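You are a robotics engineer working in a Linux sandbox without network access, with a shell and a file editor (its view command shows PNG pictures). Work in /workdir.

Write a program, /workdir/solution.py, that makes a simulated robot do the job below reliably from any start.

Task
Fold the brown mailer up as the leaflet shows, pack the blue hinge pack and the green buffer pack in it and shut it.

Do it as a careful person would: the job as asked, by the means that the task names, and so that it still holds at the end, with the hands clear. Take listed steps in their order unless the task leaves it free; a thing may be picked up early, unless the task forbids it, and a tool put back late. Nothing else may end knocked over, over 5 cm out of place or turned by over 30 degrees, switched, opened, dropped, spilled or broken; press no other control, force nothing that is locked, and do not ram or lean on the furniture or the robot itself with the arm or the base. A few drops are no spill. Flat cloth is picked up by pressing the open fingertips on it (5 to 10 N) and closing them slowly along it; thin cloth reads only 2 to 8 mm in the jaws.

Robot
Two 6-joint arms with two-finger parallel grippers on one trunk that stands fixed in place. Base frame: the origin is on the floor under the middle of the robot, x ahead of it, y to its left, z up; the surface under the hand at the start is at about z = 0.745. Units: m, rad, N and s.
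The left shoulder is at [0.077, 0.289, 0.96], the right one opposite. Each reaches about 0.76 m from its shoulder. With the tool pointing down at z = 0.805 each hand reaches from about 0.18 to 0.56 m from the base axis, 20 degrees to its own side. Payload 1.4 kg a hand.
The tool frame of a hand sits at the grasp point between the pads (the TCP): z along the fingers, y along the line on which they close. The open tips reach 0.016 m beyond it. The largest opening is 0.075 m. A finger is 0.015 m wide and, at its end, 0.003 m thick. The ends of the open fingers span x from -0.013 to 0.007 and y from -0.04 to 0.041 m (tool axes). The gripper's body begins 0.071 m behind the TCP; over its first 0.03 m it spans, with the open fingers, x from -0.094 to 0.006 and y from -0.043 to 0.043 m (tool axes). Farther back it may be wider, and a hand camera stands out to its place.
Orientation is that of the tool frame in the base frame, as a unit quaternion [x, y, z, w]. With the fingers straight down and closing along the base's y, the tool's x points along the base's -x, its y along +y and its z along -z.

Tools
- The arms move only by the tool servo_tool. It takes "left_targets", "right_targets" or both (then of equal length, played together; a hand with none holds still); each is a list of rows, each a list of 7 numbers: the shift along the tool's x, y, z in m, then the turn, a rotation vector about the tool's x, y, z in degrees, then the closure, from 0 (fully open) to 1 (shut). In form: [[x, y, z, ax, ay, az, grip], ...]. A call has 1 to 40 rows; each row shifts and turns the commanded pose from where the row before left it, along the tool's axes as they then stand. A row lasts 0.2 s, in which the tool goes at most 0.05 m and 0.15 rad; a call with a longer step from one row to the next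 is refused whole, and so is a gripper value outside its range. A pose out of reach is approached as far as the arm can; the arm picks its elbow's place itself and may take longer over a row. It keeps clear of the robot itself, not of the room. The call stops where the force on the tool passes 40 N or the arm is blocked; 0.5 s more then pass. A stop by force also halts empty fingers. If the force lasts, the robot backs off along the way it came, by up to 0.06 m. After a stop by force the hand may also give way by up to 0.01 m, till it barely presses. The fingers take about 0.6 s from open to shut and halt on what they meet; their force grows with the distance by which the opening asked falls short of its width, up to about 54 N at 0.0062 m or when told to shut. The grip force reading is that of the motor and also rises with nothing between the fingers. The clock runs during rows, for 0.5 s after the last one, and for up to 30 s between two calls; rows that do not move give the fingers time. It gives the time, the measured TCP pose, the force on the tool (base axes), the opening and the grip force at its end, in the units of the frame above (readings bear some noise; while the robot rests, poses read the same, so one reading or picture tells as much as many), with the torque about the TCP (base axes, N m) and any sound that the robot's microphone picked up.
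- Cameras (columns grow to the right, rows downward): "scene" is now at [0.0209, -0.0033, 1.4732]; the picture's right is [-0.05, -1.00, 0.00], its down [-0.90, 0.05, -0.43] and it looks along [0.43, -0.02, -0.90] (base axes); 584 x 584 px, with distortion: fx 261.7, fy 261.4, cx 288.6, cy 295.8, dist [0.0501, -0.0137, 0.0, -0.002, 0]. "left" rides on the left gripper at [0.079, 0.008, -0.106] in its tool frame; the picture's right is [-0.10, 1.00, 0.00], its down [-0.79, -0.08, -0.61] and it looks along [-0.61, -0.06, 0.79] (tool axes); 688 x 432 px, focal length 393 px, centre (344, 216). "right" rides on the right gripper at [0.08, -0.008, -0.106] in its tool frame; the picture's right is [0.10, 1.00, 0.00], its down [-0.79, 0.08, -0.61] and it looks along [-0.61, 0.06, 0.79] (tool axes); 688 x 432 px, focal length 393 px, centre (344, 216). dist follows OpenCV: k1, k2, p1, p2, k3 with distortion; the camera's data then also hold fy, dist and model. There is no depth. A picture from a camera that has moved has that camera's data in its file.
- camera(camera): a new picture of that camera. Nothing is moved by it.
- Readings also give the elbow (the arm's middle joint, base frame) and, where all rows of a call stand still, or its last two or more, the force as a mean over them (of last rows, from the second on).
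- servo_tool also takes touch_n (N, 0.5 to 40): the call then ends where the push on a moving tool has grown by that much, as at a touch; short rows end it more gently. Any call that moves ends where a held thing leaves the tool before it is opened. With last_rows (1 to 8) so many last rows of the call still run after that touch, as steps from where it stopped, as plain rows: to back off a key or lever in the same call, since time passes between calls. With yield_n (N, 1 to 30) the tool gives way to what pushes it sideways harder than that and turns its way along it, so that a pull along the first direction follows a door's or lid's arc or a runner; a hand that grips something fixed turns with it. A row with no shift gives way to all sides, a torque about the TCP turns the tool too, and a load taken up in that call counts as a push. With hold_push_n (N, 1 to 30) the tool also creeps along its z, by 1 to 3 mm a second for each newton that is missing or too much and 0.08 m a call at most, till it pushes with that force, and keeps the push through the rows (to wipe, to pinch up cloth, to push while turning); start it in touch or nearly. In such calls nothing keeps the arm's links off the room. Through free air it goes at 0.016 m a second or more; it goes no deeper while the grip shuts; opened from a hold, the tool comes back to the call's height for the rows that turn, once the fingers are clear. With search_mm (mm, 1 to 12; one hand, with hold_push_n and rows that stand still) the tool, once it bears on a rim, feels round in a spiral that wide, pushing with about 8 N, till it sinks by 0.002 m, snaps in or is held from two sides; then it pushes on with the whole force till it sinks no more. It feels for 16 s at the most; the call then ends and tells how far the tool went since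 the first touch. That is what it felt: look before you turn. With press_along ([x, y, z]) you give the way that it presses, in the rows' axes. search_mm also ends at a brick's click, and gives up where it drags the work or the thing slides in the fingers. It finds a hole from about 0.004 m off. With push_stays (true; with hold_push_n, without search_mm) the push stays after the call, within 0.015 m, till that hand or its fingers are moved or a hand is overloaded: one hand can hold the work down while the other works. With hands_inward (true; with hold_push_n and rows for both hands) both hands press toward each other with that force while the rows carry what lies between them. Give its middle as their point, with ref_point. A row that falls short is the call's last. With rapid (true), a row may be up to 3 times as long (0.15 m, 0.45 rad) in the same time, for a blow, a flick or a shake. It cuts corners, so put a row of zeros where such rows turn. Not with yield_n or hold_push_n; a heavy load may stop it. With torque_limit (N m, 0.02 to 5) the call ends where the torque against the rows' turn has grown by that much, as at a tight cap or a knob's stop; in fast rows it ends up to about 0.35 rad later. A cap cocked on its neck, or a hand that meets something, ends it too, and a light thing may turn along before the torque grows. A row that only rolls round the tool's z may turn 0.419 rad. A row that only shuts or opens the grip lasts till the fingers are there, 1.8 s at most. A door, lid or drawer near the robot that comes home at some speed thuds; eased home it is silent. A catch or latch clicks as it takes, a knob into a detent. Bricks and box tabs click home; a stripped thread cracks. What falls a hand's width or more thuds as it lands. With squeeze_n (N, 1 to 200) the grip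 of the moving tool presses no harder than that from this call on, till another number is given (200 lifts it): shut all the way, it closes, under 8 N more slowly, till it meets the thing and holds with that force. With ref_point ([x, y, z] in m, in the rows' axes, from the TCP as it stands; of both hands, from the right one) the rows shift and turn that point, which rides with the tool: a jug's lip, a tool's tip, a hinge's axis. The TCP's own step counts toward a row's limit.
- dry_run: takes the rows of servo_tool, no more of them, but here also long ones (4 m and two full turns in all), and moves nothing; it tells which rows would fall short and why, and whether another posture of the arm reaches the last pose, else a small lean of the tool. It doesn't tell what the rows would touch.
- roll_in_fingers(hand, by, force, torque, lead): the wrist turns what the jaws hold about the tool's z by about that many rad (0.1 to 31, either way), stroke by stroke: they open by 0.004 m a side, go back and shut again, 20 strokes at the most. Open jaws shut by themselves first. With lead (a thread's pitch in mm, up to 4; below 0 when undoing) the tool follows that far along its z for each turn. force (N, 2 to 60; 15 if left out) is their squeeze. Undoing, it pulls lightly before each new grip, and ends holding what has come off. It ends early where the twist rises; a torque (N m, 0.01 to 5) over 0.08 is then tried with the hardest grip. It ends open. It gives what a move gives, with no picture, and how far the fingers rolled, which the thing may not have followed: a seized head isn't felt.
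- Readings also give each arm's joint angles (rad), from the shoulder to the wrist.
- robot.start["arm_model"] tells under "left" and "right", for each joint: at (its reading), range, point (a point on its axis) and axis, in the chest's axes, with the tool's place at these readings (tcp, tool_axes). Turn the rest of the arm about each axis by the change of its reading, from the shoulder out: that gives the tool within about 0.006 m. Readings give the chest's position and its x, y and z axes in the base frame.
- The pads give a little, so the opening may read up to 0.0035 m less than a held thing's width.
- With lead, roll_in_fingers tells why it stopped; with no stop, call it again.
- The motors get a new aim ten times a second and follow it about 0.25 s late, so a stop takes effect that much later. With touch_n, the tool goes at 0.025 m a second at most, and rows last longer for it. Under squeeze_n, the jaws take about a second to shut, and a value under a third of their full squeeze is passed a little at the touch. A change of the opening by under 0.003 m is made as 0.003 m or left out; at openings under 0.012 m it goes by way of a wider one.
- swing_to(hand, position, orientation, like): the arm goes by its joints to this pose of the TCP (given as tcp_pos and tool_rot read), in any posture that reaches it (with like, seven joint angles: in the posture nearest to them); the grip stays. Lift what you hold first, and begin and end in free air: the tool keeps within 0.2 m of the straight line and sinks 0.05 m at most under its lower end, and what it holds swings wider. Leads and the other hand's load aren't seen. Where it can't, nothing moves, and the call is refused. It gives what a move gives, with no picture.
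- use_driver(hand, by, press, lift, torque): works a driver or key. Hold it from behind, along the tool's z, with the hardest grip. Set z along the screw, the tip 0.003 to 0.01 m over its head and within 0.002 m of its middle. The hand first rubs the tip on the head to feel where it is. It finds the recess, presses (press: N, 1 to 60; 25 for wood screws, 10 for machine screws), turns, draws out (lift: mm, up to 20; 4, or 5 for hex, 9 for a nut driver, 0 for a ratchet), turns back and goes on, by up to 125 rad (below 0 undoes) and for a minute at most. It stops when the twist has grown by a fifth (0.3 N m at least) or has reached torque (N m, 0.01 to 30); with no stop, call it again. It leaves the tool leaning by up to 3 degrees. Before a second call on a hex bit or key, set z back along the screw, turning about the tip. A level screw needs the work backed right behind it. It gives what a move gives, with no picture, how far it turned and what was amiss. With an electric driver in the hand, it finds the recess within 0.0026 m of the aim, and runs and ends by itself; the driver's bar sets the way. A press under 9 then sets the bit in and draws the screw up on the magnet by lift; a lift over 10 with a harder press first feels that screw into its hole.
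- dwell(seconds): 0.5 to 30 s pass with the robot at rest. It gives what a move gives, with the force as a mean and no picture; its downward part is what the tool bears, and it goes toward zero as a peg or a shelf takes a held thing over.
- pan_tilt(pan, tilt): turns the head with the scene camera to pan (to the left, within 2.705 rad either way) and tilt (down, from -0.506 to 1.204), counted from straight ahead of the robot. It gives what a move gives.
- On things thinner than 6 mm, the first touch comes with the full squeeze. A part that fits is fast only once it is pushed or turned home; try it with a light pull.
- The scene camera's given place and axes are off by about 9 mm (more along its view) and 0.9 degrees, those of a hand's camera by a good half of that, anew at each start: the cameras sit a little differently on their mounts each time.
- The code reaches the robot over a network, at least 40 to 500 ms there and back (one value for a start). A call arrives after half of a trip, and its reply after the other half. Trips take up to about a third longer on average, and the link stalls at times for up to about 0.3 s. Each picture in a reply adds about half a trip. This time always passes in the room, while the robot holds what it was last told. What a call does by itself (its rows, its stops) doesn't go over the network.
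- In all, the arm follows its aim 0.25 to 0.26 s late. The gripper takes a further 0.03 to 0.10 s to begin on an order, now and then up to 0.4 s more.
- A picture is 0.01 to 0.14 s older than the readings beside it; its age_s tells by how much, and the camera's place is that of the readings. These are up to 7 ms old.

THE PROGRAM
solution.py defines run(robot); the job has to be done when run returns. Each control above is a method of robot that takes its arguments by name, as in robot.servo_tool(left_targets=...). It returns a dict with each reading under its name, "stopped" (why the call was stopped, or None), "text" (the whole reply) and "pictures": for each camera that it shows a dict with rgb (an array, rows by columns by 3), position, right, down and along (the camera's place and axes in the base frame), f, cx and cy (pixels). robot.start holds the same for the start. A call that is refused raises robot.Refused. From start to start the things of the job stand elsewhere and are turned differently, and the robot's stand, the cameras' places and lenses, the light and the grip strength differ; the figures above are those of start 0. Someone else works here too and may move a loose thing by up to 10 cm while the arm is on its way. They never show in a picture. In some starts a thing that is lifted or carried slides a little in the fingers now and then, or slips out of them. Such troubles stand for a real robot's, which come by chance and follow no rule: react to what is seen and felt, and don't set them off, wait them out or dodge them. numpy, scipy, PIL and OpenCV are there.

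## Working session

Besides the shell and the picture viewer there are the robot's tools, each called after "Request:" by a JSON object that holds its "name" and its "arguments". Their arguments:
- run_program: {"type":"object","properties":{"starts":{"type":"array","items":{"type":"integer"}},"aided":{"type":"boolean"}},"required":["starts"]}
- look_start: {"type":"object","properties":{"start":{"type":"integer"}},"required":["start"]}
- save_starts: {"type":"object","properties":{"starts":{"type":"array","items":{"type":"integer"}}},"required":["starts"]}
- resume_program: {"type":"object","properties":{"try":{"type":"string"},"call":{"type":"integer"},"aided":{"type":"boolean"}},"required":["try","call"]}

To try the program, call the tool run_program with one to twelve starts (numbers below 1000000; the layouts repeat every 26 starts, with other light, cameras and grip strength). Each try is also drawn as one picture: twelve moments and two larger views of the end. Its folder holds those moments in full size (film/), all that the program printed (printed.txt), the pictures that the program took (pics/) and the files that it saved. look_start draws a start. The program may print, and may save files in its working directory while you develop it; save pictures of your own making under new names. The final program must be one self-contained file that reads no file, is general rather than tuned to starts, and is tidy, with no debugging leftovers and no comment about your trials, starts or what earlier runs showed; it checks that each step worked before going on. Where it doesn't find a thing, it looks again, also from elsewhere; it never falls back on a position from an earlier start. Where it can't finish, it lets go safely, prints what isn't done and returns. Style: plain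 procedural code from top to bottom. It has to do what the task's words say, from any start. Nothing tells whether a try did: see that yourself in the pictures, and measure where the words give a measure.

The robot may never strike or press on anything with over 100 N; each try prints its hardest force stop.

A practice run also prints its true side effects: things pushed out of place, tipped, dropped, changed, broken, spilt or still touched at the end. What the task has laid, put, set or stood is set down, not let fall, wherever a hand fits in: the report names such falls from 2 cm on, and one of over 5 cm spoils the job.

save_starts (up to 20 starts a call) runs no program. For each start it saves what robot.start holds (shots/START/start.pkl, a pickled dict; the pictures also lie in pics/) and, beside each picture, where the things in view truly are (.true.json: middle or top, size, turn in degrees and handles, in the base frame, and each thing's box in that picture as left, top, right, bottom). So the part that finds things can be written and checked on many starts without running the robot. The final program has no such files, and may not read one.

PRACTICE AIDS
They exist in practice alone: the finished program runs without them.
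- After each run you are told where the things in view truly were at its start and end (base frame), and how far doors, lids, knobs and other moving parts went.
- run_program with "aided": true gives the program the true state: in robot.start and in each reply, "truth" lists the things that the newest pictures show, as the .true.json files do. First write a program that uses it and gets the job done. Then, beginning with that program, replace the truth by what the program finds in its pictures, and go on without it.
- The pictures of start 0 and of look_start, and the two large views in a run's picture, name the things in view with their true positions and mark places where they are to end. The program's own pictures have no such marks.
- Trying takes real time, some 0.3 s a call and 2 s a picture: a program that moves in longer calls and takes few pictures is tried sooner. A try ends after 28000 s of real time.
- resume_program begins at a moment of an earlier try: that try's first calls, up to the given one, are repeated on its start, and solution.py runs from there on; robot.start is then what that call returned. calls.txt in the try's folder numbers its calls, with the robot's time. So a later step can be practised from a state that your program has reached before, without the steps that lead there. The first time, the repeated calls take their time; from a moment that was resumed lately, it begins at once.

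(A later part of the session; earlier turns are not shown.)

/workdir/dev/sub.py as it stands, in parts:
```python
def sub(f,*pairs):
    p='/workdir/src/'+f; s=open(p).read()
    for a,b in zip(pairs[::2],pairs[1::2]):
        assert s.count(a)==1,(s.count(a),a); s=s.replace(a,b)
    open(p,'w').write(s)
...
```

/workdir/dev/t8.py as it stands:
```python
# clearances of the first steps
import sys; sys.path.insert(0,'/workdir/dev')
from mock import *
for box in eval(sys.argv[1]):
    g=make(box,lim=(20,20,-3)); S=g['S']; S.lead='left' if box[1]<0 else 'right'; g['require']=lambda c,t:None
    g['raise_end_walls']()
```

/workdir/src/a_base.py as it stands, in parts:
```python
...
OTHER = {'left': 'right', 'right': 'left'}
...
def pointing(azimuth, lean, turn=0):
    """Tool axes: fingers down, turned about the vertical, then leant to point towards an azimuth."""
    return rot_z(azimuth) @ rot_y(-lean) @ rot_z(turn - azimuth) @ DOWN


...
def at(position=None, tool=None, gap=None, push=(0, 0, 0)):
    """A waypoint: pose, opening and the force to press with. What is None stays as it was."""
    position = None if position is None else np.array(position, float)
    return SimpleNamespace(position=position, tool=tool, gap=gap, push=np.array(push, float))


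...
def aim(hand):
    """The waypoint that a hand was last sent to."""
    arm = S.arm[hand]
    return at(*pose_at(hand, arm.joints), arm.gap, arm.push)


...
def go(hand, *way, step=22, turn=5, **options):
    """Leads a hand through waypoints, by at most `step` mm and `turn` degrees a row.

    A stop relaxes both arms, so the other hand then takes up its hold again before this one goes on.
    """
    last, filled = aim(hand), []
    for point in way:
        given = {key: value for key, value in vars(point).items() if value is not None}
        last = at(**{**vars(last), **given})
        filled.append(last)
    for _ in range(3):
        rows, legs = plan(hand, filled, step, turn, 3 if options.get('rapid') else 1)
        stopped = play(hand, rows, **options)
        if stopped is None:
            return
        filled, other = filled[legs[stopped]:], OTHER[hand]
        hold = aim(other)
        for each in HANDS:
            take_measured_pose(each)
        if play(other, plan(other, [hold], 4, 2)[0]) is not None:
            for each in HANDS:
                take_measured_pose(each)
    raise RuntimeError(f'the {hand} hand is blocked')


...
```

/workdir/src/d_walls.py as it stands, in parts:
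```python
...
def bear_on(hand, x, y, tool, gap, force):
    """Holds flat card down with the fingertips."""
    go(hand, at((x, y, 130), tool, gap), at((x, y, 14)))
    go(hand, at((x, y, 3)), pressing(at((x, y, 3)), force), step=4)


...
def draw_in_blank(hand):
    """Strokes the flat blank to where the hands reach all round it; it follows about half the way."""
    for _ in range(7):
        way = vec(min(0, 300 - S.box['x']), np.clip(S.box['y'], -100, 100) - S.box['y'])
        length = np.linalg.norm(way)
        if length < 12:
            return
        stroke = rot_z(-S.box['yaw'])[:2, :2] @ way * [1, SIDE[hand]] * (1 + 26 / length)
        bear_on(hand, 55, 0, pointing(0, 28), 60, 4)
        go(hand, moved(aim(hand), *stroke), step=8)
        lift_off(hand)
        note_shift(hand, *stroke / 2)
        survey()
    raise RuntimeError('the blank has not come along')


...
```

```bash
cd /workdir; sed -n '/STEP 14/,$p' runs/073_start35/log.txt | cut -c1-170 | head -50; grep -c "blocked" runs/073*/log.txt runs/063*/log.txt runs/059*/log.txt; grep -h "steady:[78]" runs/073*/log.txt | cut -c1-100 | head -50
```

```text
== STEP 14 shut_lid right call 433 t=1158
434 SURVEY shut_lid:2 at 429 2 2.7 moved 0 0 q=0.92 miss=394 extra=0 F=88 B=93 Lid=43 Tuck=76 lW=89 rW=84 
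      TRUE box [-1  1  0] 0 B=91 F=90 Lid=41 Tuck=76 lI=92 lO=90 lT=87 lW=90 lbe=90 lfe=90 rI=90 rO=90 rT=89 rW=88 rbe=90 rfe=90
435 t=1163 l steady:4 [ -7 107  86] e [-2  1  0] 0 F [0 0 0] op 5  | box [-1  1  0] 0 
436 t=1164 l steady:5 [ -8 107  70] e [-3  1 -1] 1 F [ 1  1 10] op 5  | box [-1  1  0] 0 
  ! 437 stopped in row 5 (left hand): the arm was blocked (hand on something outside); the commanded pose is now the measured one []
  ! 441 stopped in row 7 (left hand): the arm was blocked (hand on something outside); the commanded pose is now the measured one []
  ! 445 stopped in row 7 (left hand): the arm was blocked (hand on something outside); the commanded pose is now the measured one []
449 t=1181 l let_go:7 [-4 97 72] e [1 0 1] 0 F [ 1 -1 -1] op 5  | box [-2  3  0] 0 Lid=36 lI=88 lT=91 lW=100
450 t=1182 l let_go:8 [-1 92 80] e [ 3 -5  8] 2 F [1 0 1] op 25  | box [-9  4  0] -7 Lid=30 lW=117 rW=86
451 t=1183 r let_go:7 [-158  395  185] e [0 0 0] 0 F [-2  1 -1] op 75  | box [-9  4  0] -7 
452 t=1184 r let_go:8 [-158  395  185] e [0 0 0] 0 F [-2  0 -1] op 75  | box [-9  4  0] -7 
453 t=1186 l let_go:12 [-23 128 133] e [2 0 4] 1 F [2 0 1] op 25  | box [-9  4  0] -7 lW=90
454 t=1187 l let_go:13 [-26 147 131] e [-1 -1  1] 0 F [ 0 -1  0] op 25  | box [-9  4  0] -7 
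457 SURVEY shut_lid:2 at 422 5 -3.6 moved -7 3 q=0.77 miss=824 extra=12 F=88 B=85 Lid=43 Tuck=76 lW=89 rW=84 
      TRUE box [-3  0  0] -1 B=91 F=90 Lid=30 Tuck=76 lI=88 lO=90 lT=91 lW=90 lbe=90 lfe=90 rI=90 rO=90 rT=89 rW=86 rbe=90 rfe=90
458 t=1196 l steady:4 [ -5 107  86] e [0 1 0] 0 F [-1  0  1] op 5  | box [-3  0  0] -1 
459 t=1198 l steady:5 [ -9 108  68] e [-4  2 -3] 1 F [0 1 9] op 5  | box [-3  0  0] -1 
460 t=1200 l steady:7 [-15 113  58] e [-10   7 -13] 3 F [ 2 -2 22] op 6  | box [-3  0  0] -1 
461 t=1206 r shut_lid:5 [ 13  23 217] e [-1  1  0] 0 F [-3 -4 -1] op 57  | box [-3  0  0] -1 
462 t=1210 r shut_lid:6 [-32  20 143] e [-2 -2  3] 0 F [1 2 1] op 57  | box [-3  0  0] -1 Lid=50 rW=88
463 t=1214 r shut_lid:7 [-27  22 125] e [-3  0  4] 0 F [-3  1  2] op 35  | box [-2  0  0] 0 Lid=57 Tuck=124
464 t=1218 r shut_lid:8 [-32  21 101] e [ 5 -1  8] 2 F [-1  1  2] op 40  | box [-2  0  0] 0 Lid=63 Tuck=126
465 t=1223 r shut_lid:9 [-55  19  84] e [ 2 -3 -4] 1 F [-3 -2  3] op 57  | box [-2  0  0] 0 Lid=80 Tuck=98
466 t=1225 r shut_lid:11 [-55  20  67] e [ 4 -2 -3] 1 F [ 1  3 13] op 57  | box [-2  0  0] 0 Lid=91 Tuck=89
467   wait 25 | box [-2  0  0] 0 
468 t=1253 r shut_lid:13 [-55  24  88] e [2 2 0] 1 F [ 0  1 -1] op 57  | box [-2  0  0] 0 
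469 t=1255 r lift_off:3 [-53  26 177] e [ 2  2 -1] 1 F [-3 -2 -1] op 57  | box [-2  0  0] 0 
472 t=1264 l lift_off:3 [-15 163 120] e [0 0 1] 0 F [ 2 -1 -1] op 5  | box [-2  0  0] 0 
475 SURVEY measure_lid:2 at 421 5 -3.5 moved -1 -0 q=0.90 miss=0 extra=0 F=88 B=91 Lid=89 Tuck=76 lW=89 rW=84 
      TRUE box [-1  0  0] 0 B=91 F=89 Lid=91 Tuck=89 lI=88 lO=90 lT=91 lW=90 lbe=90 lfe=90 rI=90 rO=90 rT=89 rW=89 rbe=90 rfe=90
476 t=1274 l measure_lid:3 [  1 241 159] e [ 1  1 -1] 0 F [-2  0 -1] op 75  | box [-1  0  0] 0 
479 LID 87 true 90.9
== END t=1280 box [-1  0  0] 0 B=91 F=89 Lid=91 Tuck=89 lI=88 lO=90 lT=91 lW=90 lbe=90 lfe=90 rI=90 rO=90 rT=89 rW=89 rbe=90 rfe=90
runs/073_start26/log.txt:0
runs/073_start27/log.txt:0
runs/073_start28/log.txt:0
runs/073_start29/log.txt:0
runs/073_start30/log.txt:0
runs/073_start31/log.txt:0
runs/073_start32/log.txt:0
runs/073_start33/log.txt:0
runs/073_start35/log.txt:3
runs/073_start39/log.txt:0
runs/073_start46/log.txt:0
runs/073_start50/log.txt:3
runs/063_start13/log.txt:0
runs/063_start15/log.txt:0
runs/063_start16/log.txt:0
runs/063_start17/log.txt:0
runs/063_start18/log.txt:0
runs/063_start19/log.txt:0
runs/063_start20/log.txt:0
runs/063_start21/log.txt:0
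runs/063_start22/log.txt:0
runs/063_start23/log.txt:0
runs/063_start24/log.txt:3
runs/063_start25/log.txt:0
runs/059_start10/log.txt:0
runs/059_start11/log.txt:0
runs/059_start13/log.txt:0
runs/059_start14/log.txt:0
runs/059_start3/log.txt:0
runs/059_start4/log.txt:0
runs/059_start8/log.txt:0
runs/059_start9/log.txt:0
357 t=1024 r steady:7 [-40 112  60] e [-10   6 -11] 3 F [ 2  0 24] op 6  | box [1 1 0] 1 
380 t=1105 l steady:7 [-39 111  64] e [-9  5 -7] 2 F [ 0  1 27] op 3  | box [0 1 0] -0 
403 t=1188 l steady:7 [  6 112  61] e [ -9   6 -10] 3 F [ 0  2 26] op 5  | box [1 1 0] -0 
421 t=1254 l steady:7 [-15 113  61] e [-10   7 -10] 3 F [ 1  2 24] op 4  | box [0 1 0] -0 
356 t=881 r steady:7 [-38 112  63] e [-8  6 -8] 3 F [-1 -2 26] op 4  | box [0 0 0] -0 
379 t=954 l steady:7 [-39 109  64] e [-9  3 -7] 2 F [ 0  1 27] op 4  | box [0 0 0] 0 
406 t=1032 l steady:7 [  5 109  63] e [-10   3  -8] 3 F [ 1  0 26] op 4  | box [0 0 0] 0 
424 t=1092 l steady:7 [-14 111  64] e [-9  5 -7] 3 F [-1  0 27] op 4  | box [0 1 0] 1 
329 t=906 r steady:7 [-36 112  64] e [-6  6 -7] 2 F [ 0  0 24] op 3  | box [-1  0  0] -0 
352 t=983 l steady:7 [-38 112  62] e [-8  6 -9] 3 F [ 0  1 26] op 4  | box [-1  1  0] -0 
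375 t=1061 l steady:7 [  7 109  63] e [-8  3 -8] 2 F [ 1  0 27] op 4  | box [0 0 0] -0 
393 t=1125 l steady:7 [-15 114  62] e [-10   8  -9] 3 F [ 0  0 26] op 4  | box [0 0 1] 0 
357 t=911 r steady:7 [-39 111  62] e [-9  5 -9] 3 F [ 1 -1 25] op 4  | box [-1 -1  0] -0 
380 t=986 l steady:7 [-41 109  61] e [-11   3 -10] 3 F [ 3 -1 25] op 4  | box [-1  0  1] -0 
403 t=1060 l steady:7 [  4 109  60] e [-11   3 -11] 3 F [ 2  0 23] op 5  | box [-1 -1  1] 0 
421 t=1121 l steady:7 [-16 111  59] e [-11   5 -12] 3 F [ 3  0 24] op 7  | box [ 0 -1  0] 1 
363 t=878 r steady:7 [-35 112  65] e [-5  6 -6] 2 F [-2 -3 28] op 3  | box [ 0 -1  0] -1 
386 t=949 l steady:7 [-39 114  60] e [ -9   8 -11] 3 F [ 0  0 22] op 6  | box [ 0 -1  0] -1 
409 t=1021 l steady:7 [  5 112  60] e [-10   6 -11] 3 F [ 0  1 24] op 6  | box [ 0 -2  0] 0 
427 t=1079 l steady:7 [-15 113  60] e [-10   7 -11] 3 F [-1  1 25] op 7  | box [ 0 -2  0] -1 
336 t=896 r steady:7 [-40 111  60] e [-10   5 -11] 3 F [ 2  1 23] op 7  | box [-1  0  0] 0 
359 t=972 l steady:7 [-38 111  64] e [-8  5 -7] 2 F [-2  2 28] op 3  | box [-1  1  0] 0 
382 t=1047 l steady:7 [  7 110  64] e [-8  4 -7] 2 F [-1  2 29] op 4  | box [0 1 0] 0 
400 t=1108 l steady:7 [-14 110  64] e [-9  4 -7] 2 F [-2  1 26] op 4  | box [-1  1  0] 0 
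369 t=947 r steady:7 [-39 113  62] e [-9  7 -9] 3 F [ 1 -1 25] op 5  | box [-1  0  0] 1 
392 t=1023 l steady:7 [-38 112  60] e [ -8   6 -11] 3 F [ 4 -3 21] op 7  | box [-1  0  1] -0 
419 t=1104 l steady:7 [  4 113  58] e [-11   7 -13] 4 F [ 4 -1 23] op 4  | box [-2  1  1] -0 
460 t=1200 l steady:7 [-15 113  58] e [-10   7 -13] 3 F [ 2 -2 22] op 6  | box [-3  0  0] -1 
395 t=944 r steady:7 [-39 110  62] e [-9  4 -9] 3 F [ 1  0 26] op 4  | box [ 0 -1  0] 0 
418 t=1015 l steady:7 [-38 113  63] e [-8  7 -8] 3 F [-4  3 28] op 6  | box [ 0 -2  0] 0 
441 t=1086 l steady:7 [  7 112  63] e [-8  6 -8] 2 F [-2  3 26] op 6  | box [ 0 -1  0] 0 
459 t=1144 l steady:7 [-13 112  62] e [-8  6 -9] 2 F [-2  2 26] op 6  | box [ 0 -1  0] 0 
352 t=907 r steady:7 [-40 113  60] e [-10   7 -11] 3 F [-1 -2 24] op 7  | box [0 1 0] 0 
375 t=982 l steady:7 [-40 113  61] e [-10   7 -10] 3 F [ 0  1 24] op 6  | box [-1  0  0] -1 
398 t=1058 l steady:7 [  6 110  63] e [-9  4 -8] 2 F [ 0  0 25] op 4  | box [-1  0  0] -0 
416 t=1117 l steady:7 [-15 111  62] e [-10   5  -9] 3 F [ 0  1 26] op 4  | box [-1  0  0] 0 
```

```bash
cd /workdir; python3 - <<'E'
import sys; sys.path.insert(0,'dev')
from sub import *
sub('d_walls.py',"bear_on(hand, 55, 0, pointing(0, 28), 60, 4)","bear_on(hand, 100, 0, pointing(0, 28), 60, 4)")
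sub('a_base.py',"""        filled, other = filled[legs[stopped]:], OTHER[hand]
        hold = aim(other)
""","""        filled = [at(each.position, each.tool, each.gap, 0.8 * each.push) for each in filled[legs[stopped]:]]
        other = OTHER[hand]
        hold = aim(other)
""","""    A stop relaxes both arms, so the other hand then takes up its hold again before this one goes on.
""","""    A stop relaxes both arms, so the other hand then takes up its hold again before this one goes on,
    pressing a little less.
""")
E
python3 dev/t8.py "[(445,115),(435,-20),(380,-90),(375,145)]" | grep -v raise_front | cut -c1-150; awk 'length>110' src/*.py; python3 dev/mk.py; cat dev/s.sh
```

```text
(435, -20) raise_back_wall 8 left [160. 141.  35.] plate 129 hands 483 table 19 ik 0 3
1687 lines
#!/bin/bash
# s.sh RUN : short summary of each start
for d in /workdir/runs/$1*; do echo "## $(basename $d) flicks $(grep -c 'flick:16' $d/log.txt) $(grep -o 'misfit [0-9.]*' $d/log.txt | tr '\n' ' ')"; awk '/^== STEP/{s=$3} /FAILED|POOR|Traceback|Error|LID|^== END/||(/^  ! /&&!/heard: click, click/){print "  [" s "] " substr($0,1,170)}' $d/log.txt; done
```

Request:
{"name": "run_program", "arguments": {"starts": [76,65,72,59,69,53,61,64,66,58,57,74], "aided": true}}

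```text
start 76: the program ran to its end; ended at 1267 s after 470 calls; force stops 0; side effects: none; picture: runs/077_start76/film.png
truly, at the start (base frame, m): brown mailer middle [0.375, 0.125, 0.746], turned -90.0 degrees; blue hinge pack middle [0.383, 0.48, 0.755], turned -74.0 degrees; brown mailer inside top [0.379, 0.125, 0.748], turned -90.0 degrees; green buffer pack middle [0.447, -0.239, 0.754], turned -84.0 degrees; brown mailer left front ear middle [0.276, 0.26, 0.746], turned to -0.0 degrees (shut 90.0, open 0.0); brown mailer left outer wall middle [0.375, 0.267, 0.746], turned to 0.0 degrees (shut 90.0, open 0.0); brown mailer left wall top middle [0.375, 0.305, 0.746], turned to 0.0 degrees (shut 90.0, open 0.0); brown mailer left inner wall middle [0.375, 0.342, 0.746], turned to 0.0 degrees (shut 90.0, open 0.0); brown mailer front wall middle [0.275, 0.125, 0.746], turned to 0.0 degrees (shut 90.0, open 0.0); brown mailer left back ear middle [0.474, 0.26, 0.746], turned to 0.0 degrees (shut 90.0, open 0.0); brown mailer back wall middle [0.476, 0.125, 0.746], turned to -0.0 degrees (shut 90.0, open 0.0); brown mailer right front ear middle [0.276, -0.01, 0.746], turned to -0.0 degrees (shut 90.0, open 0.0); brown mailer right inner wall middle [0.375, -0.092, 0.746], turned to 0.0 degrees (shut 90.0, open 0.0); brown mailer left lid wing middle [0.576, 0.248, 0.746], turned to 0.0 degrees (shut 90.0, open 0.0); brown mailer right outer wall middle [0.375, -0.017, 0.746], turned to 0.0 degrees (shut 90.0, open 0.0); brown mailer lid middle [0.574, 0.125, 0.746], turned to 0.0 degrees (shut 90.0, open 0.0)
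truly, at the end (base frame, m): brown mailer right wall top middle [0.4, -0.124, 0.815], turned to 86.8 degrees (shut 90.0, open 0.0); brown mailer left wall top middle [0.411, 0.086, 0.814], turned to 90.8 degrees (shut 90.0, open 0.0); brown mailer right outer wall middle [0.4, -0.127, 0.781], turned to 89.6 degrees (shut 90.0, open 0.0); brown mailer left outer wall middle [0.411, 0.09, 0.781], turned to 89.6 degrees (shut 90.0, open 0.0); brown mailer right inner wall middle [0.4, -0.12, 0.781], turned to 92.6 degrees (shut 90.0, open 0.0); brown mailer left inner wall middle [0.411, 0.083, 0.781], turned to 88.6 degrees (shut 90.0, open 0.0); brown mailer right lid wing middle [0.4, -0.114, 0.787], turned to 93.6 degrees (shut 90.0, open 0.0); brown mailer left lid wing middle [0.411, 0.078, 0.787], turned to 89.7 degrees (shut 90.0, open 0.0); brown mailer front wall middle [0.339, -0.015, 0.78], turned to 89.3 degrees (shut 90.0, open 0.0); brown mailer lid middle [0.406, -0.019, 0.812], turned to 90.9 degrees (shut 90.0, open 0.0)
truly, parts that move: brown mailer left front ear turns from 90 (shut) to 0 (open) degrees: -0 at the start, -5.4 to 152.3 on the way, 89.6 at the end; brown mailer left outer wall turns from 90 (shut) to 0 (open) degrees: 0 at the start, 0 to 90.4 on the way, 89.6 at the end; brown mailer left wall top turns from 90 (shut) to 0 (open) degrees: 0 at the start, 0 to 97.1 on the way, 90.8 at the end; brown mailer left inner wall turns from 90 (shut) to 0 (open) degrees: 0 at the start, 0 to 109.4 on the way, 88.6 at the end; brown mailer front wall turns from 90 (shut) to 0 (open) degrees: 0 at the start, 0 to 138.4 on the way, 89.3 at the end; brown mailer left back ear turns from 90 (shut) to 0 (open) degrees: 0 at the start, -1 to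 155.3 on the way, 89.6 at the end; brown mailer back wall turns from 90 (shut) to 0 (open) degrees: -0 at the start, -0 to 142.2 on the way, 91 at the end; brown mailer right front ear turns from 90 (shut) to 0 (open) degrees: -0 at the start, -5.4 to 123.5 on the way, 89.6 at the end

start 65: the program ran to its end; ended at 1402 s after 526 calls; force stops 0; side effects: spares mailer left dust is still touched; picture: runs/077_start65/film.png
truly, at the start (base frame, m): brown mailer middle [0.425, 0.125, 0.746], turned -90.0 degrees; blue hinge pack middle [0.457, 0.447, 0.755], turned -93.0 degrees; brown mailer inside top [0.429, 0.125, 0.748], turned -90.0 degrees; green buffer pack middle [0.494, -0.211, 0.754], turned -84.0 degrees; brown mailer right inner wall middle [0.425, -0.092, 0.746], turned to 0.0 degrees (shut 90.0, open 0.0); brown mailer left inner wall middle [0.425, 0.342, 0.746], turned to 0.0 degrees (shut 90.0, open 0.0); brown mailer left front ear middle [0.326, 0.26, 0.746], turned to -0.0 degrees (shut 90.0, open 0.0); brown mailer left wall top middle [0.425, 0.305, 0.746], turned to 0.0 degrees (shut 90.0, open 0.0); brown mailer right wall top middle [0.425, -0.055, 0.746], turned to 0.0 degrees (shut 90.0, open 0.0); brown mailer left outer wall middle [0.425, 0.267, 0.746], turned to 0.0 degrees (shut 90.0, open 0.0); brown mailer right front ear middle [0.326, -0.01, 0.746], turned to -0.0 degrees (shut 90.0, open 0.0)
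truly, at the end (base frame, m): brown mailer middle [0.553, -0.039, 0.746], turned -95.0 degrees; blue hinge pack middle [0.568, -0.003, 0.758], turned -93.0 degrees; brown mailer inside top [0.557, -0.039, 0.748], turned -95.0 degrees; green buffer pack middle [0.558, -0.071, 0.757], turned -94.0 degrees; brown mailer left outer wall middle [0.562, 0.07, 0.781], turned to 89.6 degrees (shut 90.0, open 0.0); brown mailer right wall top middle [0.545, -0.144, 0.815], turned to 85.3 degrees (shut 90.0, open 0.0); brown mailer left inner wall middle [0.562, 0.062, 0.781], turned to 90.0 degrees (shut 90.0, open 0.0); brown mailer right front ear middle [0.508, -0.14, 0.779], turned to 89.6 degrees (shut 90.0, open 0.0); brown mailer left wall top middle [0.562, 0.066, 0.815], turned to 89.4 degrees (shut 90.0, open 0.0); brown mailer right inner wall middle [0.545, -0.14, 0.782], turned to 94.1 degrees (shut 90.0, open 0.0); brown mailer right outer wall middle [0.545, -0.147, 0.781], turned to 89.6 degrees (shut 90.0, open 0.0); brown mailer right lid wing middle [0.611, -0.166, 0.881], turned to -1.3 degrees (shut 90.0, open 0.0); brown mailer front wall middle [0.487, -0.033, 0.78], turned to 89.6 degrees (shut 90.0, open 0.0); brown mailer left lid wing middle [0.606, 0.065, 0.881], turned to 66.0 degrees (shut 90.0, open 0.0); brown mailer lid middle [0.62, -0.044, 0.879], turned to -0.6 degrees (shut 90.0, open 0.0); brown mailer back wall middle [0.62, -0.044, 0.781], turned to 90.0 degrees (shut 90.0, open 0.0)
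truly, parts that move: brown mailer right inner wall turns from 90 (shut) to 0 (open) degrees: 0 at the start, 0 to 112.5 on the way, 94.1 at the end; brown mailer left inner wall turns from 90 (shut) to 0 (open) degrees: 0 at the start, 0 to 107 on the way, 90 at the end; brown mailer left front ear turns from 90 (shut) to 0 (open) degrees: -0 at the start, -4.3 to 153.8 on the way, 89.6 at the end; brown mailer left wall top turns from 90 (shut) to 0 (open) degrees: 0 at the start, 0 to 92.7 on the way, 89.4 at the end; brown mailer right wall top turns from 90 (shut) to 0 (open) degrees: 0 at the start, -0.2 to 89.8 on the way, 85.3 at the end; brown mailer left outer wall turns from 90 (shut) to 0 (open) degrees: 0 at the start, 0 to 90.4 on the way, 89.6 at the end; brown mailer right front ear turns from 90 (shut) to 0 (open) degrees: -0 at the start, -4.3 to 122.9 on the way, 89.6 at the end; brown mailer left back ear turns from 90 (shut) to 0 (open) degrees: 0 at the start, -0.9 to 155.5 on the way, 89.6 at the end
Not done, because the left hand is blocked: folding in the left wing, folding in the right wing, tipping the lid, shutting the lid

start 72: the program ran to its end; ended at 1262 s after 440 calls; force stops 0; side effects: none; picture: runs/077_start72/film.png
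truly, at the start (base frame, m): brown mailer middle [0.425, -0.025, 0.746], turned -90.0 degrees; blue hinge pack middle [0.471, 0.326, 0.755], turned -110.0 degrees; brown mailer inside top [0.429, -0.025, 0.748], turned -90.0 degrees; green buffer pack middle [0.493, -0.383, 0.754], turned -87.0 degrees; brown mailer left front ear middle [0.326, 0.11, 0.746], turned to -0.0 degrees (shut 90.0, open 0.0); brown mailer left outer wall middle [0.425, 0.117, 0.746], turned to 0.0 degrees (shut 90.0, open 0.0); brown mailer left wall top middle [0.425, 0.155, 0.746], turned to 0.0 degrees (shut 90.0, open 0.0); brown mailer left inner wall middle [0.425, 0.192, 0.746], turned to 0.0 degrees (shut 90.0, open 0.0); brown mailer front wall middle [0.325, -0.025, 0.746], turned to 0.0 degrees (shut 90.0, open 0.0); brown mailer left back ear middle [0.524, 0.11, 0.746], turned to 0.0 degrees (shut 90.0, open 0.0); brown mailer back wall middle [0.526, -0.025, 0.746], turned to -0.0 degrees (shut 90.0, open 0.0); brown mailer right inner wall middle [0.425, -0.242, 0.746], turned to 0.0 degrees (shut 90.0, open 0.0); brown mailer right front ear middle [0.326, -0.16, 0.746], turned to -0.0 degrees (shut 90.0, open 0.0); brown mailer left lid wing middle [0.626, 0.098, 0.746], turned to 0.0 degrees (shut 90.0, open 0.0); brown mailer right wall top middle [0.425, -0.205, 0.746], turned to 0.0 degrees (shut 90.0, open 0.0); brown mailer right outer wall middle [0.425, -0.167, 0.746], turned to 0.0 degrees (shut 90.0, open 0.0)
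truly, at the end (base frame, m): brown mailer left wall top middle [0.41, 0.103, 0.815], turned to 87.6 degrees (shut 90.0, open 0.0); brown mailer right wall top middle [0.409, -0.107, 0.815], turned to 89.8 degrees (shut 90.0, open 0.0); brown mailer left outer wall middle [0.41, 0.107, 0.781], turned to 89.6 degrees (shut 90.0, open 0.0); brown mailer right outer wall middle [0.409, -0.11, 0.781], turned to 89.6 degrees (shut 90.0, open 0.0); brown mailer left inner wall middle [0.41, 0.1, 0.781], turned to 91.7 degrees (shut 90.0, open 0.0); brown mailer right inner wall middle [0.409, -0.103, 0.781], turned to 89.6 degrees (shut 90.0, open 0.0); brown mailer right lid wing middle [0.409, -0.099, 0.787], turned to 90.2 degrees (shut 90.0, open 0.0); brown mailer left lid wing middle [0.41, 0.094, 0.787], turned to 93.2 degrees (shut 90.0, open 0.0); brown mailer front wall middle [0.342, -0.002, 0.78], turned to 89.2 degrees (shut 90.0, open 0.0); brown mailer lid middle [0.41, -0.002, 0.812], turned to 90.9 degrees (shut 90.0, open 0.0)
truly, parts that move: brown mailer left front ear turns from 90 (shut) to 0 (open) degrees: -0 at the start, -3.2 to 123.7 on the way, 89.6 at the end; brown mailer left outer wall turns from 90 (shut) to 0 (open) degrees: 0 at the start, -0.1 to 94.9 on the way, 89.6 at the end; brown mailer left wall top turns from 90 (shut) to 0 (open) degrees: 0 at the start, -0.2 to 90.5 on the way, 87.6 at the end; brown mailer left inner wall turns from 90 (shut) to 0 (open) degrees: 0 at the start, -0.1 to 105.9 on the way, 91.7 at the end; brown mailer front wall turns from 90 (shut) to 0 (open) degrees: 0 at the start, 0 to 136.9 on the way, 89.2 at the end; brown mailer left back ear turns from 90 (shut) to 0 (open) degrees: 0 at the start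, -12.5 to 129.7 on the way, 89.6 at the end; brown mailer back wall turns from 90 (shut) to 0 (open) degrees: -0 at the start, -0 to 142 on the way, 91.1 at the end; brown mailer right inner wall turns from 90 (shut) to 0 (open) degrees: 0 at the start, 0 to 107.9 on the way, 89.6 at the end

start 59: the program ran to its end; ended at 1245 s after 427 calls; force stops 0; side effects: none; picture: runs/077_start59/film.png
truly, at the start (base frame, m): brown mailer middle [0.425, 0.025, 0.746], turned -90.0 degrees; blue hinge pack middle [0.427, 0.366, 0.755], turned -179.0 degrees; brown mailer inside top [0.429, 0.025, 0.748], turned -90.0 degrees; green buffer pack middle [0.433, -0.329, 0.754], turned -121.0 degrees; brown mailer right front ear middle [0.326, -0.11, 0.746], turned to -0.0 degrees (shut 90.0, open 0.0); brown mailer left front ear middle [0.326, 0.16, 0.746], turned to -0.0 degrees (shut 90.0, open 0.0); brown mailer left wall top middle [0.425, 0.205, 0.746], turned to 0.0 degrees (shut 90.0, open 0.0); brown mailer left outer wall middle [0.425, 0.167, 0.746], turned to 0.0 degrees (shut 90.0, open 0.0); brown mailer left inner wall middle [0.425, 0.242, 0.746], turned to 0.0 degrees (shut 90.0, open 0.0); brown mailer right outer wall middle [0.425, -0.117, 0.746], turned to 0.0 degrees (shut 90.0, open 0.0); brown mailer front wall middle [0.325, 0.025, 0.746], turned to 0.0 degrees (shut 90.0, open 0.0); brown mailer right wall top middle [0.425, -0.155, 0.746], turned to 0.0 degrees (shut 90.0, open 0.0); brown mailer right inner wall middle [0.425, -0.192, 0.746], turned to 0.0 degrees (shut 90.0, open 0.0); brown mailer left back ear middle [0.524, 0.16, 0.746], turned to 0.0 degrees (shut 90.0, open 0.0); brown mailer right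 back ear middle [0.524, -0.11, 0.746], turned to 0.0 degrees (shut 90.0, open 0.0); brown mailer back wall middle [0.526, 0.025, 0.746], turned to -0.0 degrees (shut 90.0, open 0.0)
truly, at the end (base frame, m): brown mailer left wall top middle [0.417, 0.105, 0.814], turned to 90.6 degrees (shut 90.0, open 0.0); brown mailer right wall top middle [0.424, -0.105, 0.815], turned to 87.5 degrees (shut 90.0, open 0.0); brown mailer left outer wall middle [0.417, 0.108, 0.781], turned to 89.6 degrees (shut 90.0, open 0.0); brown mailer right outer wall middle [0.424, -0.109, 0.781], turned to 89.6 degrees (shut 90.0, open 0.0); brown mailer left inner wall middle [0.417, 0.101, 0.781], turned to 88.8 degrees (shut 90.0, open 0.0); brown mailer left lid wing middle [0.417, 0.096, 0.787], turned to 91.9 degrees (shut 90.0, open 0.0); brown mailer right inner wall middle [0.424, -0.102, 0.781], turned to 91.9 degrees (shut 90.0, open 0.0); brown mailer right lid wing middle [0.424, -0.096, 0.787], turned to 91.9 degrees (shut 90.0, open 0.0); brown mailer front wall middle [0.353, -0.003, 0.78], turned to 89.2 degrees (shut 90.0, open 0.0); brown mailer lid middle [0.421, 0.0, 0.812], turned to 90.9 degrees (shut 90.0, open 0.0)
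truly, parts that move: brown mailer right front ear turns from 90 (shut) to 0 (open) degrees: -0 at the start, -2.5 to 123.8 on the way, 89.6 at the end; brown mailer left front ear turns from 90 (shut) to 0 (open) degrees: -0 at the start, -2.5 to 153.2 on the way, 89.6 at the end; brown mailer left wall top turns from 90 (shut) to 0 (open) degrees: 0 at the start, 0 to 94.1 on the way, 90.6 at the end; brown mailer left outer wall turns from 90 (shut) to 0 (open) degrees: 0 at the start, 0 to 90.4 on the way, 89.6 at the end; brown mailer left inner wall turns from 90 (shut) to 0 (open) degrees: 0 at the start, 0 to 109.4 on the way, 88.8 at the end; brown mailer right outer wall turns from 90 (shut) to 0 (open) degrees: 0 at the start, -0.1 to 95 on the way, 89.6 at the end; brown mailer front wall turns from 90 (shut) to 0 (open) degrees: 0 at the start, 0 to 136.4 on the way, 89.2 at the end; brown mailer right wall top turns from 90 (shut) to 0 (open) degrees: 0 at the start, -0.2 to 90.5 on the way, 87.5 at the end

start 69: the program ran to its end; ended at 1322 s after 456 calls; force stops 0; side effects: none; picture: runs/077_start69/film.png
truly, at the start (base frame, m): brown mailer middle [0.425, 0.025, 0.746], turned -90.0 degrees; blue hinge pack middle [0.436, 0.375, 0.755], turned -176.0 degrees; brown mailer inside top [0.429, 0.025, 0.748], turned -90.0 degrees; green buffer pack middle [0.492, -0.32, 0.754], turned -96.0 degrees; brown mailer left front ear middle [0.326, 0.16, 0.746], turned to -0.0 degrees (shut 90.0, open 0.0); brown mailer front wall middle [0.325, 0.025, 0.746], turned to 0.0 degrees (shut 90.0, open 0.0); brown mailer right front ear middle [0.326, -0.11, 0.746], turned to -0.0 degrees (shut 90.0, open 0.0); brown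 mailer left outer wall middle [0.425, 0.167, 0.746], turned to 0.0 degrees (shut 90.0, open 0.0); brown mailer left wall top middle [0.425, 0.205, 0.746], turned to 0.0 degrees (shut 90.0, open 0.0); brown mailer right outer wall middle [0.425, -0.117, 0.746], turned to 0.0 degrees (shut 90.0, open 0.0); brown mailer left inner wall middle [0.425, 0.242, 0.746], turned to 0.0 degrees (shut 90.0, open 0.0); brown mailer right wall top middle [0.425, -0.155, 0.746], turned to 0.0 degrees (shut 90.0, open 0.0); brown mailer right inner wall middle [0.425, -0.192, 0.746], turned to 0.0 degrees (shut 90.0, open 0.0); brown mailer left back ear middle [0.524, 0.16, 0.746], turned to 0.0 degrees (shut 90.0, open 0.0); brown mailer back wall middle [0.526, 0.025, 0.746], turned to -0.0 degrees (shut 90.0, open 0.0); brown mailer right back ear middle [0.524, -0.11, 0.746], turned to 0.0 degrees (shut 90.0, open 0.0)
truly, at the end (base frame, m): brown mailer right wall top middle [0.419, -0.096, 0.815], turned to 86.8 degrees (shut 90.0, open 0.0); brown mailer left wall top middle [0.411, 0.114, 0.815], turned to 90.0 degrees (shut 90.0, open 0.0); brown mailer right outer wall middle [0.419, -0.1, 0.781], turned to 89.6 degrees (shut 90.0, open 0.0); brown mailer left outer wall middle [0.41, 0.117, 0.781], turned to 89.6 degrees (shut 90.0, open 0.0); brown mailer right inner wall middle [0.419, -0.093, 0.781], turned to 92.6 degrees (shut 90.0, open 0.0); brown mailer left inner wall middle [0.411, 0.11, 0.781], turned to 89.4 degrees (shut 90.0, open 0.0); brown mailer right lid wing middle [0.419, -0.087, 0.787], turned to 92.2 degrees (shut 90.0, open 0.0); brown mailer left lid wing middle [0.411, 0.105, 0.787], turned to 91.0 degrees (shut 90.0, open 0.0); brown mailer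 front wall middle [0.348, 0.006, 0.78], turned to 89.2 degrees (shut 90.0, open 0.0); brown mailer lid middle [0.415, 0.009, 0.812], turned to 90.9 degrees (shut 90.0, open 0.0)
truly, parts that move: brown mailer left front ear turns from 90 (shut) to 0 (open) degrees: -0 at the start, -2.9 to 155.7 on the way, 89.6 at the end; brown mailer front wall turns from 90 (shut) to 0 (open) degrees: 0 at the start, 0 to 136.7 on the way, 89.2 at the end; brown mailer right front ear turns from 90 (shut) to 0 (open) degrees: -0 at the start, -2.9 to 123.4 on the way, 89.6 at the end; brown mailer left outer wall turns from 90 (shut) to 0 (open) degrees: 0 at the start, 0 to 90.4 on the way, 89.6 at the end; brown mailer left wall top turns from 90 (shut) to 0 (open) degrees: 0 at the start, 0 to 97.4 on the way, 90 at the end; brown mailer right outer wall turns from 90 (shut) to 0 (open) degrees: 0 at the start, 0 to 95 on the way, 89.6 at the end; brown mailer left inner wall turns from 90 (shut) to 0 (open) degrees: 0 at the start, 0 to 106.4 on the way, 89.4 at the end; brown mailer right wall top turns from 90 (shut) to 0 (open) degrees: 0 at the start, -0.2 to 90.2 on the way, 86.8 at the end

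start 53: the program ran to its end; ended at 262 s after 137 calls; force stops 4, the hardest at 45 N; side effects: none; picture: runs/077_start53/film.png
truly, at the start (base frame, m): brown mailer middle [0.425, -0.025, 0.746], turned -90.0 degrees; blue hinge pack middle [0.486, 0.331, 0.755], turned 13.0 degrees; brown mailer inside top [0.429, -0.025, 0.748], turned -90.0 degrees; green buffer pack middle [0.475, -0.371, 0.754], turned -74.0 degrees; brown mailer left inner wall middle [0.425, 0.192, 0.746], turned to 0.0 degrees (shut 90.0, open 0.0); brown mailer right inner wall middle [0.425, -0.242, 0.746], turned to 0.0 degrees (shut 90.0, open 0.0); brown mailer left wall top middle [0.425, 0.155, 0.746], turned to 0.0 degrees (shut 90.0, open 0.0); brown mailer left front ear middle [0.326, 0.11, 0.746], turned to -0.0 degrees (shut 90.0, open 0.0); brown mailer right wall top middle [0.425, -0.205, 0.746], turned to 0.0 degrees (shut 90.0, open 0.0); brown mailer right front ear middle [0.326, -0.16, 0.746], turned to -0.0 degrees (shut 90.0, open 0.0); brown mailer left outer wall middle [0.425, 0.117, 0.746], turned to 0.0 degrees (shut 90.0, open 0.0); brown mailer right outer wall middle [0.425, -0.167, 0.746], turned to 0.0 degrees (shut 90.0, open 0.0)
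truly, at the end (base frame, m): brown mailer middle [0.314, -0.019, 0.747], turned -102.0 degrees; blue hinge pack middle [0.486, 0.331, 0.755], turned 13.0 degrees; brown mailer inside top [0.318, -0.02, 0.748], turned -102.0 degrees; green buffer pack middle [0.475, -0.371, 0.754], turned -74.0 degrees; brown mailer left lid wing middle [0.535, 0.06, 0.747], turned to -0.0 degrees (shut 90.0, open 0.0); brown mailer left back ear middle [0.438, 0.089, 0.761], turned to 29.1 degrees (shut 90.0, open 0.0); brown mailer lid middle [0.509, -0.06, 0.746], turned to 0.0 degrees (shut 90.0, open 0.0); brown mailer left outer wall middle [0.343, 0.121, 0.747], turned to -0.0 degrees (shut 90.0, open 0.0); brown mailer left wall top middle [0.351, 0.157, 0.747], turned to 0.0 degrees (shut 90.0, open 0.0); brown mailer back wall middle [0.412, -0.039, 0.747], turned to -0.0 degrees (shut 90.0, open 0.0); brown mailer left inner wall middle [0.358, 0.193, 0.747], turned to 0.0 degrees (shut 90.0, open 0.0); brown mailer tuck flap middle [0.602, -0.079, 0.747], turned to 0.0 degrees (shut 90.0, open 0.0); brown mailer left front ear middle [0.244, 0.134, 0.746], turned to 0.0 degrees (shut 90.0, open 0.0); brown mailer right inner wall middle [0.269, -0.231, 0.747], turned to 0.0 degrees (shut 90.0, open 0.0); brown mailer right lid wing middle [0.485, -0.18, 0.747], turned to 0.0 degrees (shut 90.0, open 0.0); brown mailer right wall top middle [0.277, -0.195, 0.747], turned to 0.0 degrees (shut 90.0, open 0.0)
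truly, parts that move: brown mailer left inner wall turns from 90 (shut) to 0 (open) degrees: 0 at the start, 0 to 0 on the way, 0 at the end; brown mailer right inner wall turns from 90 (shut) to 0 (open) degrees: 0 at the start, 0 to 0 on the way, 0 at the end; brown mailer left wall top turns from 90 (shut) to 0 (open) degrees: 0 at the start, 0 to 0 on the way, 0 at the end; brown mailer left front ear turns from 90 (shut) to 0 (open) degrees: -0 at the start, -0 to -0 on the way, 0 at the end; brown mailer right wall top turns from 90 (shut) to 0 (open) degrees: 0 at the start, 0 to 0 on the way, 0 at the end; brown mailer right front ear turns from 90 (shut) to 0 (open) degrees: -0 at the start, -0 to -0 on the way, 0 at the end; brown mailer left outer wall turns from 90 (shut) to 0 (open) degrees: 0 at the start, 0 to 0 on the way, -0 at the end; brown mailer right outer wall turns from 90 (shut) to 0 (open) degrees: 0 at the start, 0 to 0 on the way, 0 at the end
Not done, because the back ear is not in the jaws: raising the front and back walls, creasing the front wall, folding in the left ears, folding in the right ears, locking the first side wall, locking the second side wall, centring the tray, packing the blue hinge pack, packing the green buffer pack, folding the tuck flap, folding in the left wing, folding in the right wing, tipping the lid, shutting the lid

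start 61: the program ran to its end; ended at 1248 s after 452 calls; force stops 0; side effects: none; picture: runs/077_start61/film.png
truly, at the start (base frame, m): brown mailer middle [0.425, -0.025, 0.746], turned -90.0 degrees; blue hinge pack middle [0.4, 0.334, 0.755], turned 59.0 degrees; brown mailer inside top [0.429, -0.025, 0.748], turned -90.0 degrees; green buffer pack middle [0.457, -0.368, 0.754], turned -97.0 degrees; brown mailer right front ear middle [0.326, -0.16, 0.746], turned to -0.0 degrees (shut 90.0, open 0.0); brown mailer right outer wall middle [0.425, -0.167, 0.746], turned to 0.0 degrees (shut 90.0, open 0.0); brown mailer right wall top middle [0.425, -0.205, 0.746], turned to 0.0 degrees (shut 90.0, open 0.0); brown mailer right inner wall middle [0.425, -0.242, 0.746], turned to 0.0 degrees (shut 90.0, open 0.0); brown mailer front wall middle [0.325, -0.025, 0.746], turned to 0.0 degrees (shut 90.0, open 0.0); brown mailer left front ear middle [0.326, 0.11, 0.746], turned to -0.0 degrees (shut 90.0, open 0.0); brown mailer right back ear middle [0.524, -0.16, 0.746], turned to 0.0 degrees (shut 90.0, open 0.0); brown mailer left wall top middle [0.425, 0.155, 0.746], turned to 0.0 degrees (shut 90.0, open 0.0); brown mailer left outer wall middle [0.425, 0.117, 0.746], turned to 0.0 degrees (shut 90.0, open 0.0); brown mailer left inner wall middle [0.425, 0.192, 0.746], turned to 0.0 degrees (shut 90.0, open 0.0); brown mailer back wall middle [0.526, -0.025, 0.746], turned to -0.0 degrees (shut 90.0, open 0.0); brown mailer left back ear middle [0.524, 0.11, 0.746], turned to 0.0 degrees (shut 90.0, open 0.0)
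truly, at the end (base frame, m): brown mailer left wall top middle [0.429, 0.088, 0.815], turned to 85.1 degrees (shut 90.0, open 0.0); brown mailer left outer wall middle [0.428, 0.091, 0.781], turned to 89.6 degrees (shut 90.0, open 0.0); brown mailer right front ear middle [0.399, -0.124, 0.78], turned to 89.6 degrees (shut 90.0, open 0.0); brown mailer right wall top middle [0.436, -0.123, 0.815], turned to 89.4 degrees (shut 90.0, open 0.0); brown mailer left inner wall middle [0.429, 0.084, 0.782], turned to 94.3 degrees (shut 90.0, open 0.0); brown mailer left lid wing middle [0.429, 0.079, 0.787], turned to 91.5 degrees (shut 90.0, open 0.0); brown mailer right outer wall middle [0.436, -0.126, 0.781], turned to 89.6 degrees (shut 90.0, open 0.0); brown mailer right inner wall middle [0.436, -0.119, 0.781], turned to 90.0 degrees (shut 90.0, open 0.0); brown mailer right lid wing middle [0.436, -0.115, 0.787], turned to 89.1 degrees (shut 90.0, open 0.0); brown mailer front wall middle [0.365, -0.02, 0.78], turned to 89.2 degrees (shut 90.0, open 0.0); brown mailer lid middle [0.432, -0.017, 0.812], turned to 90.9 degrees (shut 90.0, open 0.0)
truly, parts that move: brown mailer right front ear turns from 90 (shut) to 0 (open) degrees: -0 at the start, -2.6 to 152.2 on the way, 89.6 at the end; brown mailer right outer wall turns from 90 (shut) to 0 (open) degrees: 0 at the start, 0 to 90.4 on the way, 89.6 at the end; brown mailer right wall top turns from 90 (shut) to 0 (open) degrees: 0 at the start, 0 to 95.4 on the way, 89.4 at the end; brown mailer right inner wall turns from 90 (shut) to 0 (open) degrees: 0 at the start, 0 to 111.9 on the way, 90 at the end; brown mailer front wall turns from 90 (shut) to 0 (open) degrees: 0 at the start, 0 to 136.4 on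 the way, 89.2 at the end; brown mailer left front ear turns from 90 (shut) to 0 (open) degrees: -0 at the start, -2.5 to 125.8 on the way, 89.6 at the end; brown mailer right back ear turns from 90 (shut) to 0 (open) degrees: 0 at the start, -0.9 to 156.3 on the way, 89.6 at the end; brown mailer left wall top turns from 90 (shut) to 0 (open) degrees: 0 at the start, -0.2 to 89.2 on the way, 85.1 at the end

start 64: the program ran to its end; ended at 1186 s after 445 calls; force stops 0; side effects: none; picture: runs/077_start64/film.png
truly, at the start (base frame, m): brown mailer middle [0.325, 0.125, 0.746], turned -90.0 degrees; blue hinge pack middle [0.307, 0.475, 0.755], turned 52.0 degrees; brown mailer inside top [0.329, 0.125, 0.748], turned -90.0 degrees; green buffer pack middle [0.338, -0.23, 0.754], turned -95.0 degrees; brown mailer left inner wall middle [0.325, 0.342, 0.746], turned to 0.0 degrees (shut 90.0, open 0.0); brown mailer right front ear middle [0.226, -0.01, 0.746], turned to -0.0 degrees (shut 90.0, open 0.0); brown mailer right outer wall middle [0.325, -0.017, 0.746], turned to 0.0 degrees (shut 90.0, open 0.0); brown mailer right wall top middle [0.325, -0.055, 0.746], turned to 0.0 degrees (shut 90.0, open 0.0); brown mailer left wall top middle [0.325, 0.305, 0.746], turned to 0.0 degrees (shut 90.0, open 0.0); brown mailer right inner wall middle [0.325, -0.092, 0.746], turned to 0.0 degrees (shut 90.0, open 0.0); brown mailer left outer wall middle [0.325, 0.267, 0.746], turned to 0.0 degrees (shut 90.0, open 0.0); brown mailer left back ear middle [0.424, 0.26, 0.746], turned to 0.0 degrees (shut 90.0, open 0.0); brown mailer right back ear middle [0.424, -0.01, 0.746], turned to 0.0 degrees (shut 90.0, open 0.0); brown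 mailer left front ear middle [0.226, 0.26, 0.746], turned to -0.0 degrees (shut 90.0, open 0.0); brown mailer front wall middle [0.225, 0.125, 0.746], turned to 0.0 degrees (shut 90.0, open 0.0); brown mailer left lid wing middle [0.526, 0.248, 0.746], turned to 0.0 degrees (shut 90.0, open 0.0)
truly, at the end (base frame, m): brown mailer left wall top middle [0.415, 0.107, 0.814], turned to 91.0 degrees (shut 90.0, open 0.0); brown mailer right wall top middle [0.419, -0.104, 0.815], turned to 88.2 degrees (shut 90.0, open 0.0); brown mailer left outer wall middle [0.415, 0.11, 0.781], turned to 89.6 degrees (shut 90.0, open 0.0); brown mailer right outer wall middle [0.419, -0.107, 0.781], turned to 89.6 degrees (shut 90.0, open 0.0); brown mailer left inner wall middle [0.415, 0.103, 0.781], turned to 88.4 degrees (shut 90.0, open 0.0); brown mailer right inner wall middle [0.419, -0.1, 0.781], turned to 91.2 degrees (shut 90.0, open 0.0); brown mailer left lid wing middle [0.415, 0.097, 0.787], turned to 94.5 degrees (shut 90.0, open 0.0); brown mailer right lid wing middle [0.419, -0.094, 0.787], turned to 94.1 degrees (shut 90.0, open 0.0); brown mailer front wall middle [0.35, 0.0, 0.78], turned to 89.2 degrees (shut 90.0, open 0.0); brown mailer lid middle [0.417, 0.002, 0.812], turned to 90.9 degrees (shut 90.0, open 0.0)
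truly, parts that move: brown mailer left inner wall turns from 90 (shut) to 0 (open) degrees: 0 at the start, 0 to 107.7 on the way, 88.4 at the end; brown mailer right front ear turns from 90 (shut) to 0 (open) degrees: -0 at the start, -4.2 to 125.3 on the way, 89.6 at the end; brown mailer right outer wall turns from 90 (shut) to 0 (open) degrees: 0 at the start, -0.1 to 95.1 on the way, 89.6 at the end; brown mailer right wall top turns from 90 (shut) to 0 (open) degrees: 0 at the start, -0.2 to 90.9 on the way, 88.2 at the end; brown mailer left wall top turns from 90 (shut) to 0 (open) degrees: 0 at the start, 0 to 98.3 on the way, 91 at the end; brown mailer right inner wall turns from 90 (shut) to 0 (open) degrees: 0 at the start, 0 to 110 on the way, 91.2 at the end; brown mailer left outer wall turns from 90 (shut) to 0 (open) degrees: 0 at the start, 0 to 90.4 on the way, 89.6 at the end; brown mailer left back ear turns from 90 (shut) to 0 (open) degrees: 0 at the start, -1.1 to 156.3 on the way, 89.6 at the end

start 66: the program ran to its end; ended at 1168 s after 449 calls; force stops 0; side effects: none; picture: runs/077_start66/film.png
truly, at the start (base frame, m): brown mailer middle [0.375, 0.125, 0.746], turned -90.0 degrees; blue hinge pack middle [0.38, 0.464, 0.755], turned -99.0 degrees; brown mailer inside top [0.379, 0.125, 0.748], turned -90.0 degrees; green buffer pack middle [0.441, -0.23, 0.754], turned -80.0 degrees; brown mailer right front ear middle [0.276, -0.01, 0.746], turned to -0.0 degrees (shut 90.0, open 0.0); brown mailer left front ear middle [0.276, 0.26, 0.746], turned to -0.0 degrees (shut 90.0, open 0.0); brown mailer left wall top middle [0.375, 0.305, 0.746], turned to 0.0 degrees (shut 90.0, open 0.0);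 brown mailer left outer wall middle [0.375, 0.267, 0.746], turned to 0.0 degrees (shut 90.0, open 0.0); brown mailer left inner wall middle [0.375, 0.342, 0.746], turned to 0.0 degrees (shut 90.0, open 0.0); brown mailer right wall top middle [0.375, -0.055, 0.746], turned to 0.0 degrees (shut 90.0, open 0.0); brown mailer right inner wall middle [0.375, -0.092, 0.746], turned to 0.0 degrees (shut 90.0, open 0.0); brown mailer right outer wall middle [0.375, -0.017, 0.746], turned to 0.0 degrees (shut 90.0, open 0.0); brown mailer left back ear middle [0.474, 0.26, 0.746], turned to 0.0 degrees (shut 90.0, open 0.0); brown mailer front wall middle [0.275, 0.125, 0.746], turned to 0.0 degrees (shut 90.0, open 0.0); brown mailer right back ear middle [0.474, -0.01, 0.746], turned to 0.0 degrees (shut 90.0, open 0.0); brown mailer back wall middle [0.476, 0.125, 0.746], turned to -0.0 degrees (shut 90.0, open 0.0)
truly, at the end (base frame, m): brown mailer right wall top middle [0.432, -0.101, 0.815], turned to 85.8 degrees (shut 90.0, open 0.0); brown mailer left wall top middle [0.435, 0.11, 0.814], turned to 93.5 degrees (shut 90.0, open 0.0); brown mailer right outer wall middle [0.431, -0.104, 0.781], turned to 89.6 degrees (shut 90.0, open 0.0); brown mailer right inner wall middle [0.432, -0.097, 0.781], turned to 93.6 degrees (shut 90.0, open 0.0); brown mailer left outer wall middle [0.435, 0.113, 0.781], turned to 89.6 degrees (shut 90.0, open 0.0); brown mailer right lid wing middle [0.432, -0.091, 0.787], turned to 94.4 degrees (shut 90.0, open 0.0); brown mailer left inner wall middle [0.435, 0.106, 0.781], turned to 85.9 degrees (shut 90.0, open 0.0); brown mailer left lid wing middle [0.435, 0.102, 0.787], turned to 89.1 degrees (shut 90.0, open 0.0); brown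 mailer front wall middle [0.366, 0.005, 0.78], turned to 89.2 degrees (shut 90.0, open 0.0); brown mailer lid middle [0.434, 0.004, 0.812], turned to 90.9 degrees (shut 90.0, open 0.0)
truly, parts that move: brown mailer right front ear turns from 90 (shut) to 0 (open) degrees: -0 at the start, -3.4 to 124.6 on the way, 89.6 at the end; brown mailer left front ear turns from 90 (shut) to 0 (open) degrees: -0 at the start, -3.4 to 151.5 on the way, 89.6 at the end; brown mailer left wall top turns from 90 (shut) to 0 (open) degrees: 0 at the start, 0 to 99 on the way, 93.5 at the end; brown mailer left outer wall turns from 90 (shut) to 0 (open) degrees: 0 at the start, 0 to 90.4 on the way, 89.6 at the end; brown mailer left inner wall turns from 90 (shut) to 0 (open) degrees: 0 at the start, 0 to 107.1 on the way, 85.9 at the end; brown mailer right wall top turns from 90 (shut) to 0 (open) degrees: 0 at the start, -0.2 to 88.8 on the way, 85.8 at the end; brown mailer right inner wall turns from 90 (shut) to 0 (open) degrees: 0 at the start, 0 to 114.5 on the way, 93.6 at the end; brown mailer right outer wall turns from 90 (shut) to 0 (open) degrees: 0 at the start, -0.1 to 94.6 on the way, 89.6 at the end

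start 58: the program ran to its end; ended at 1206 s after 431 calls; force stops 0; side effects: none; picture: runs/077_start58/film.png
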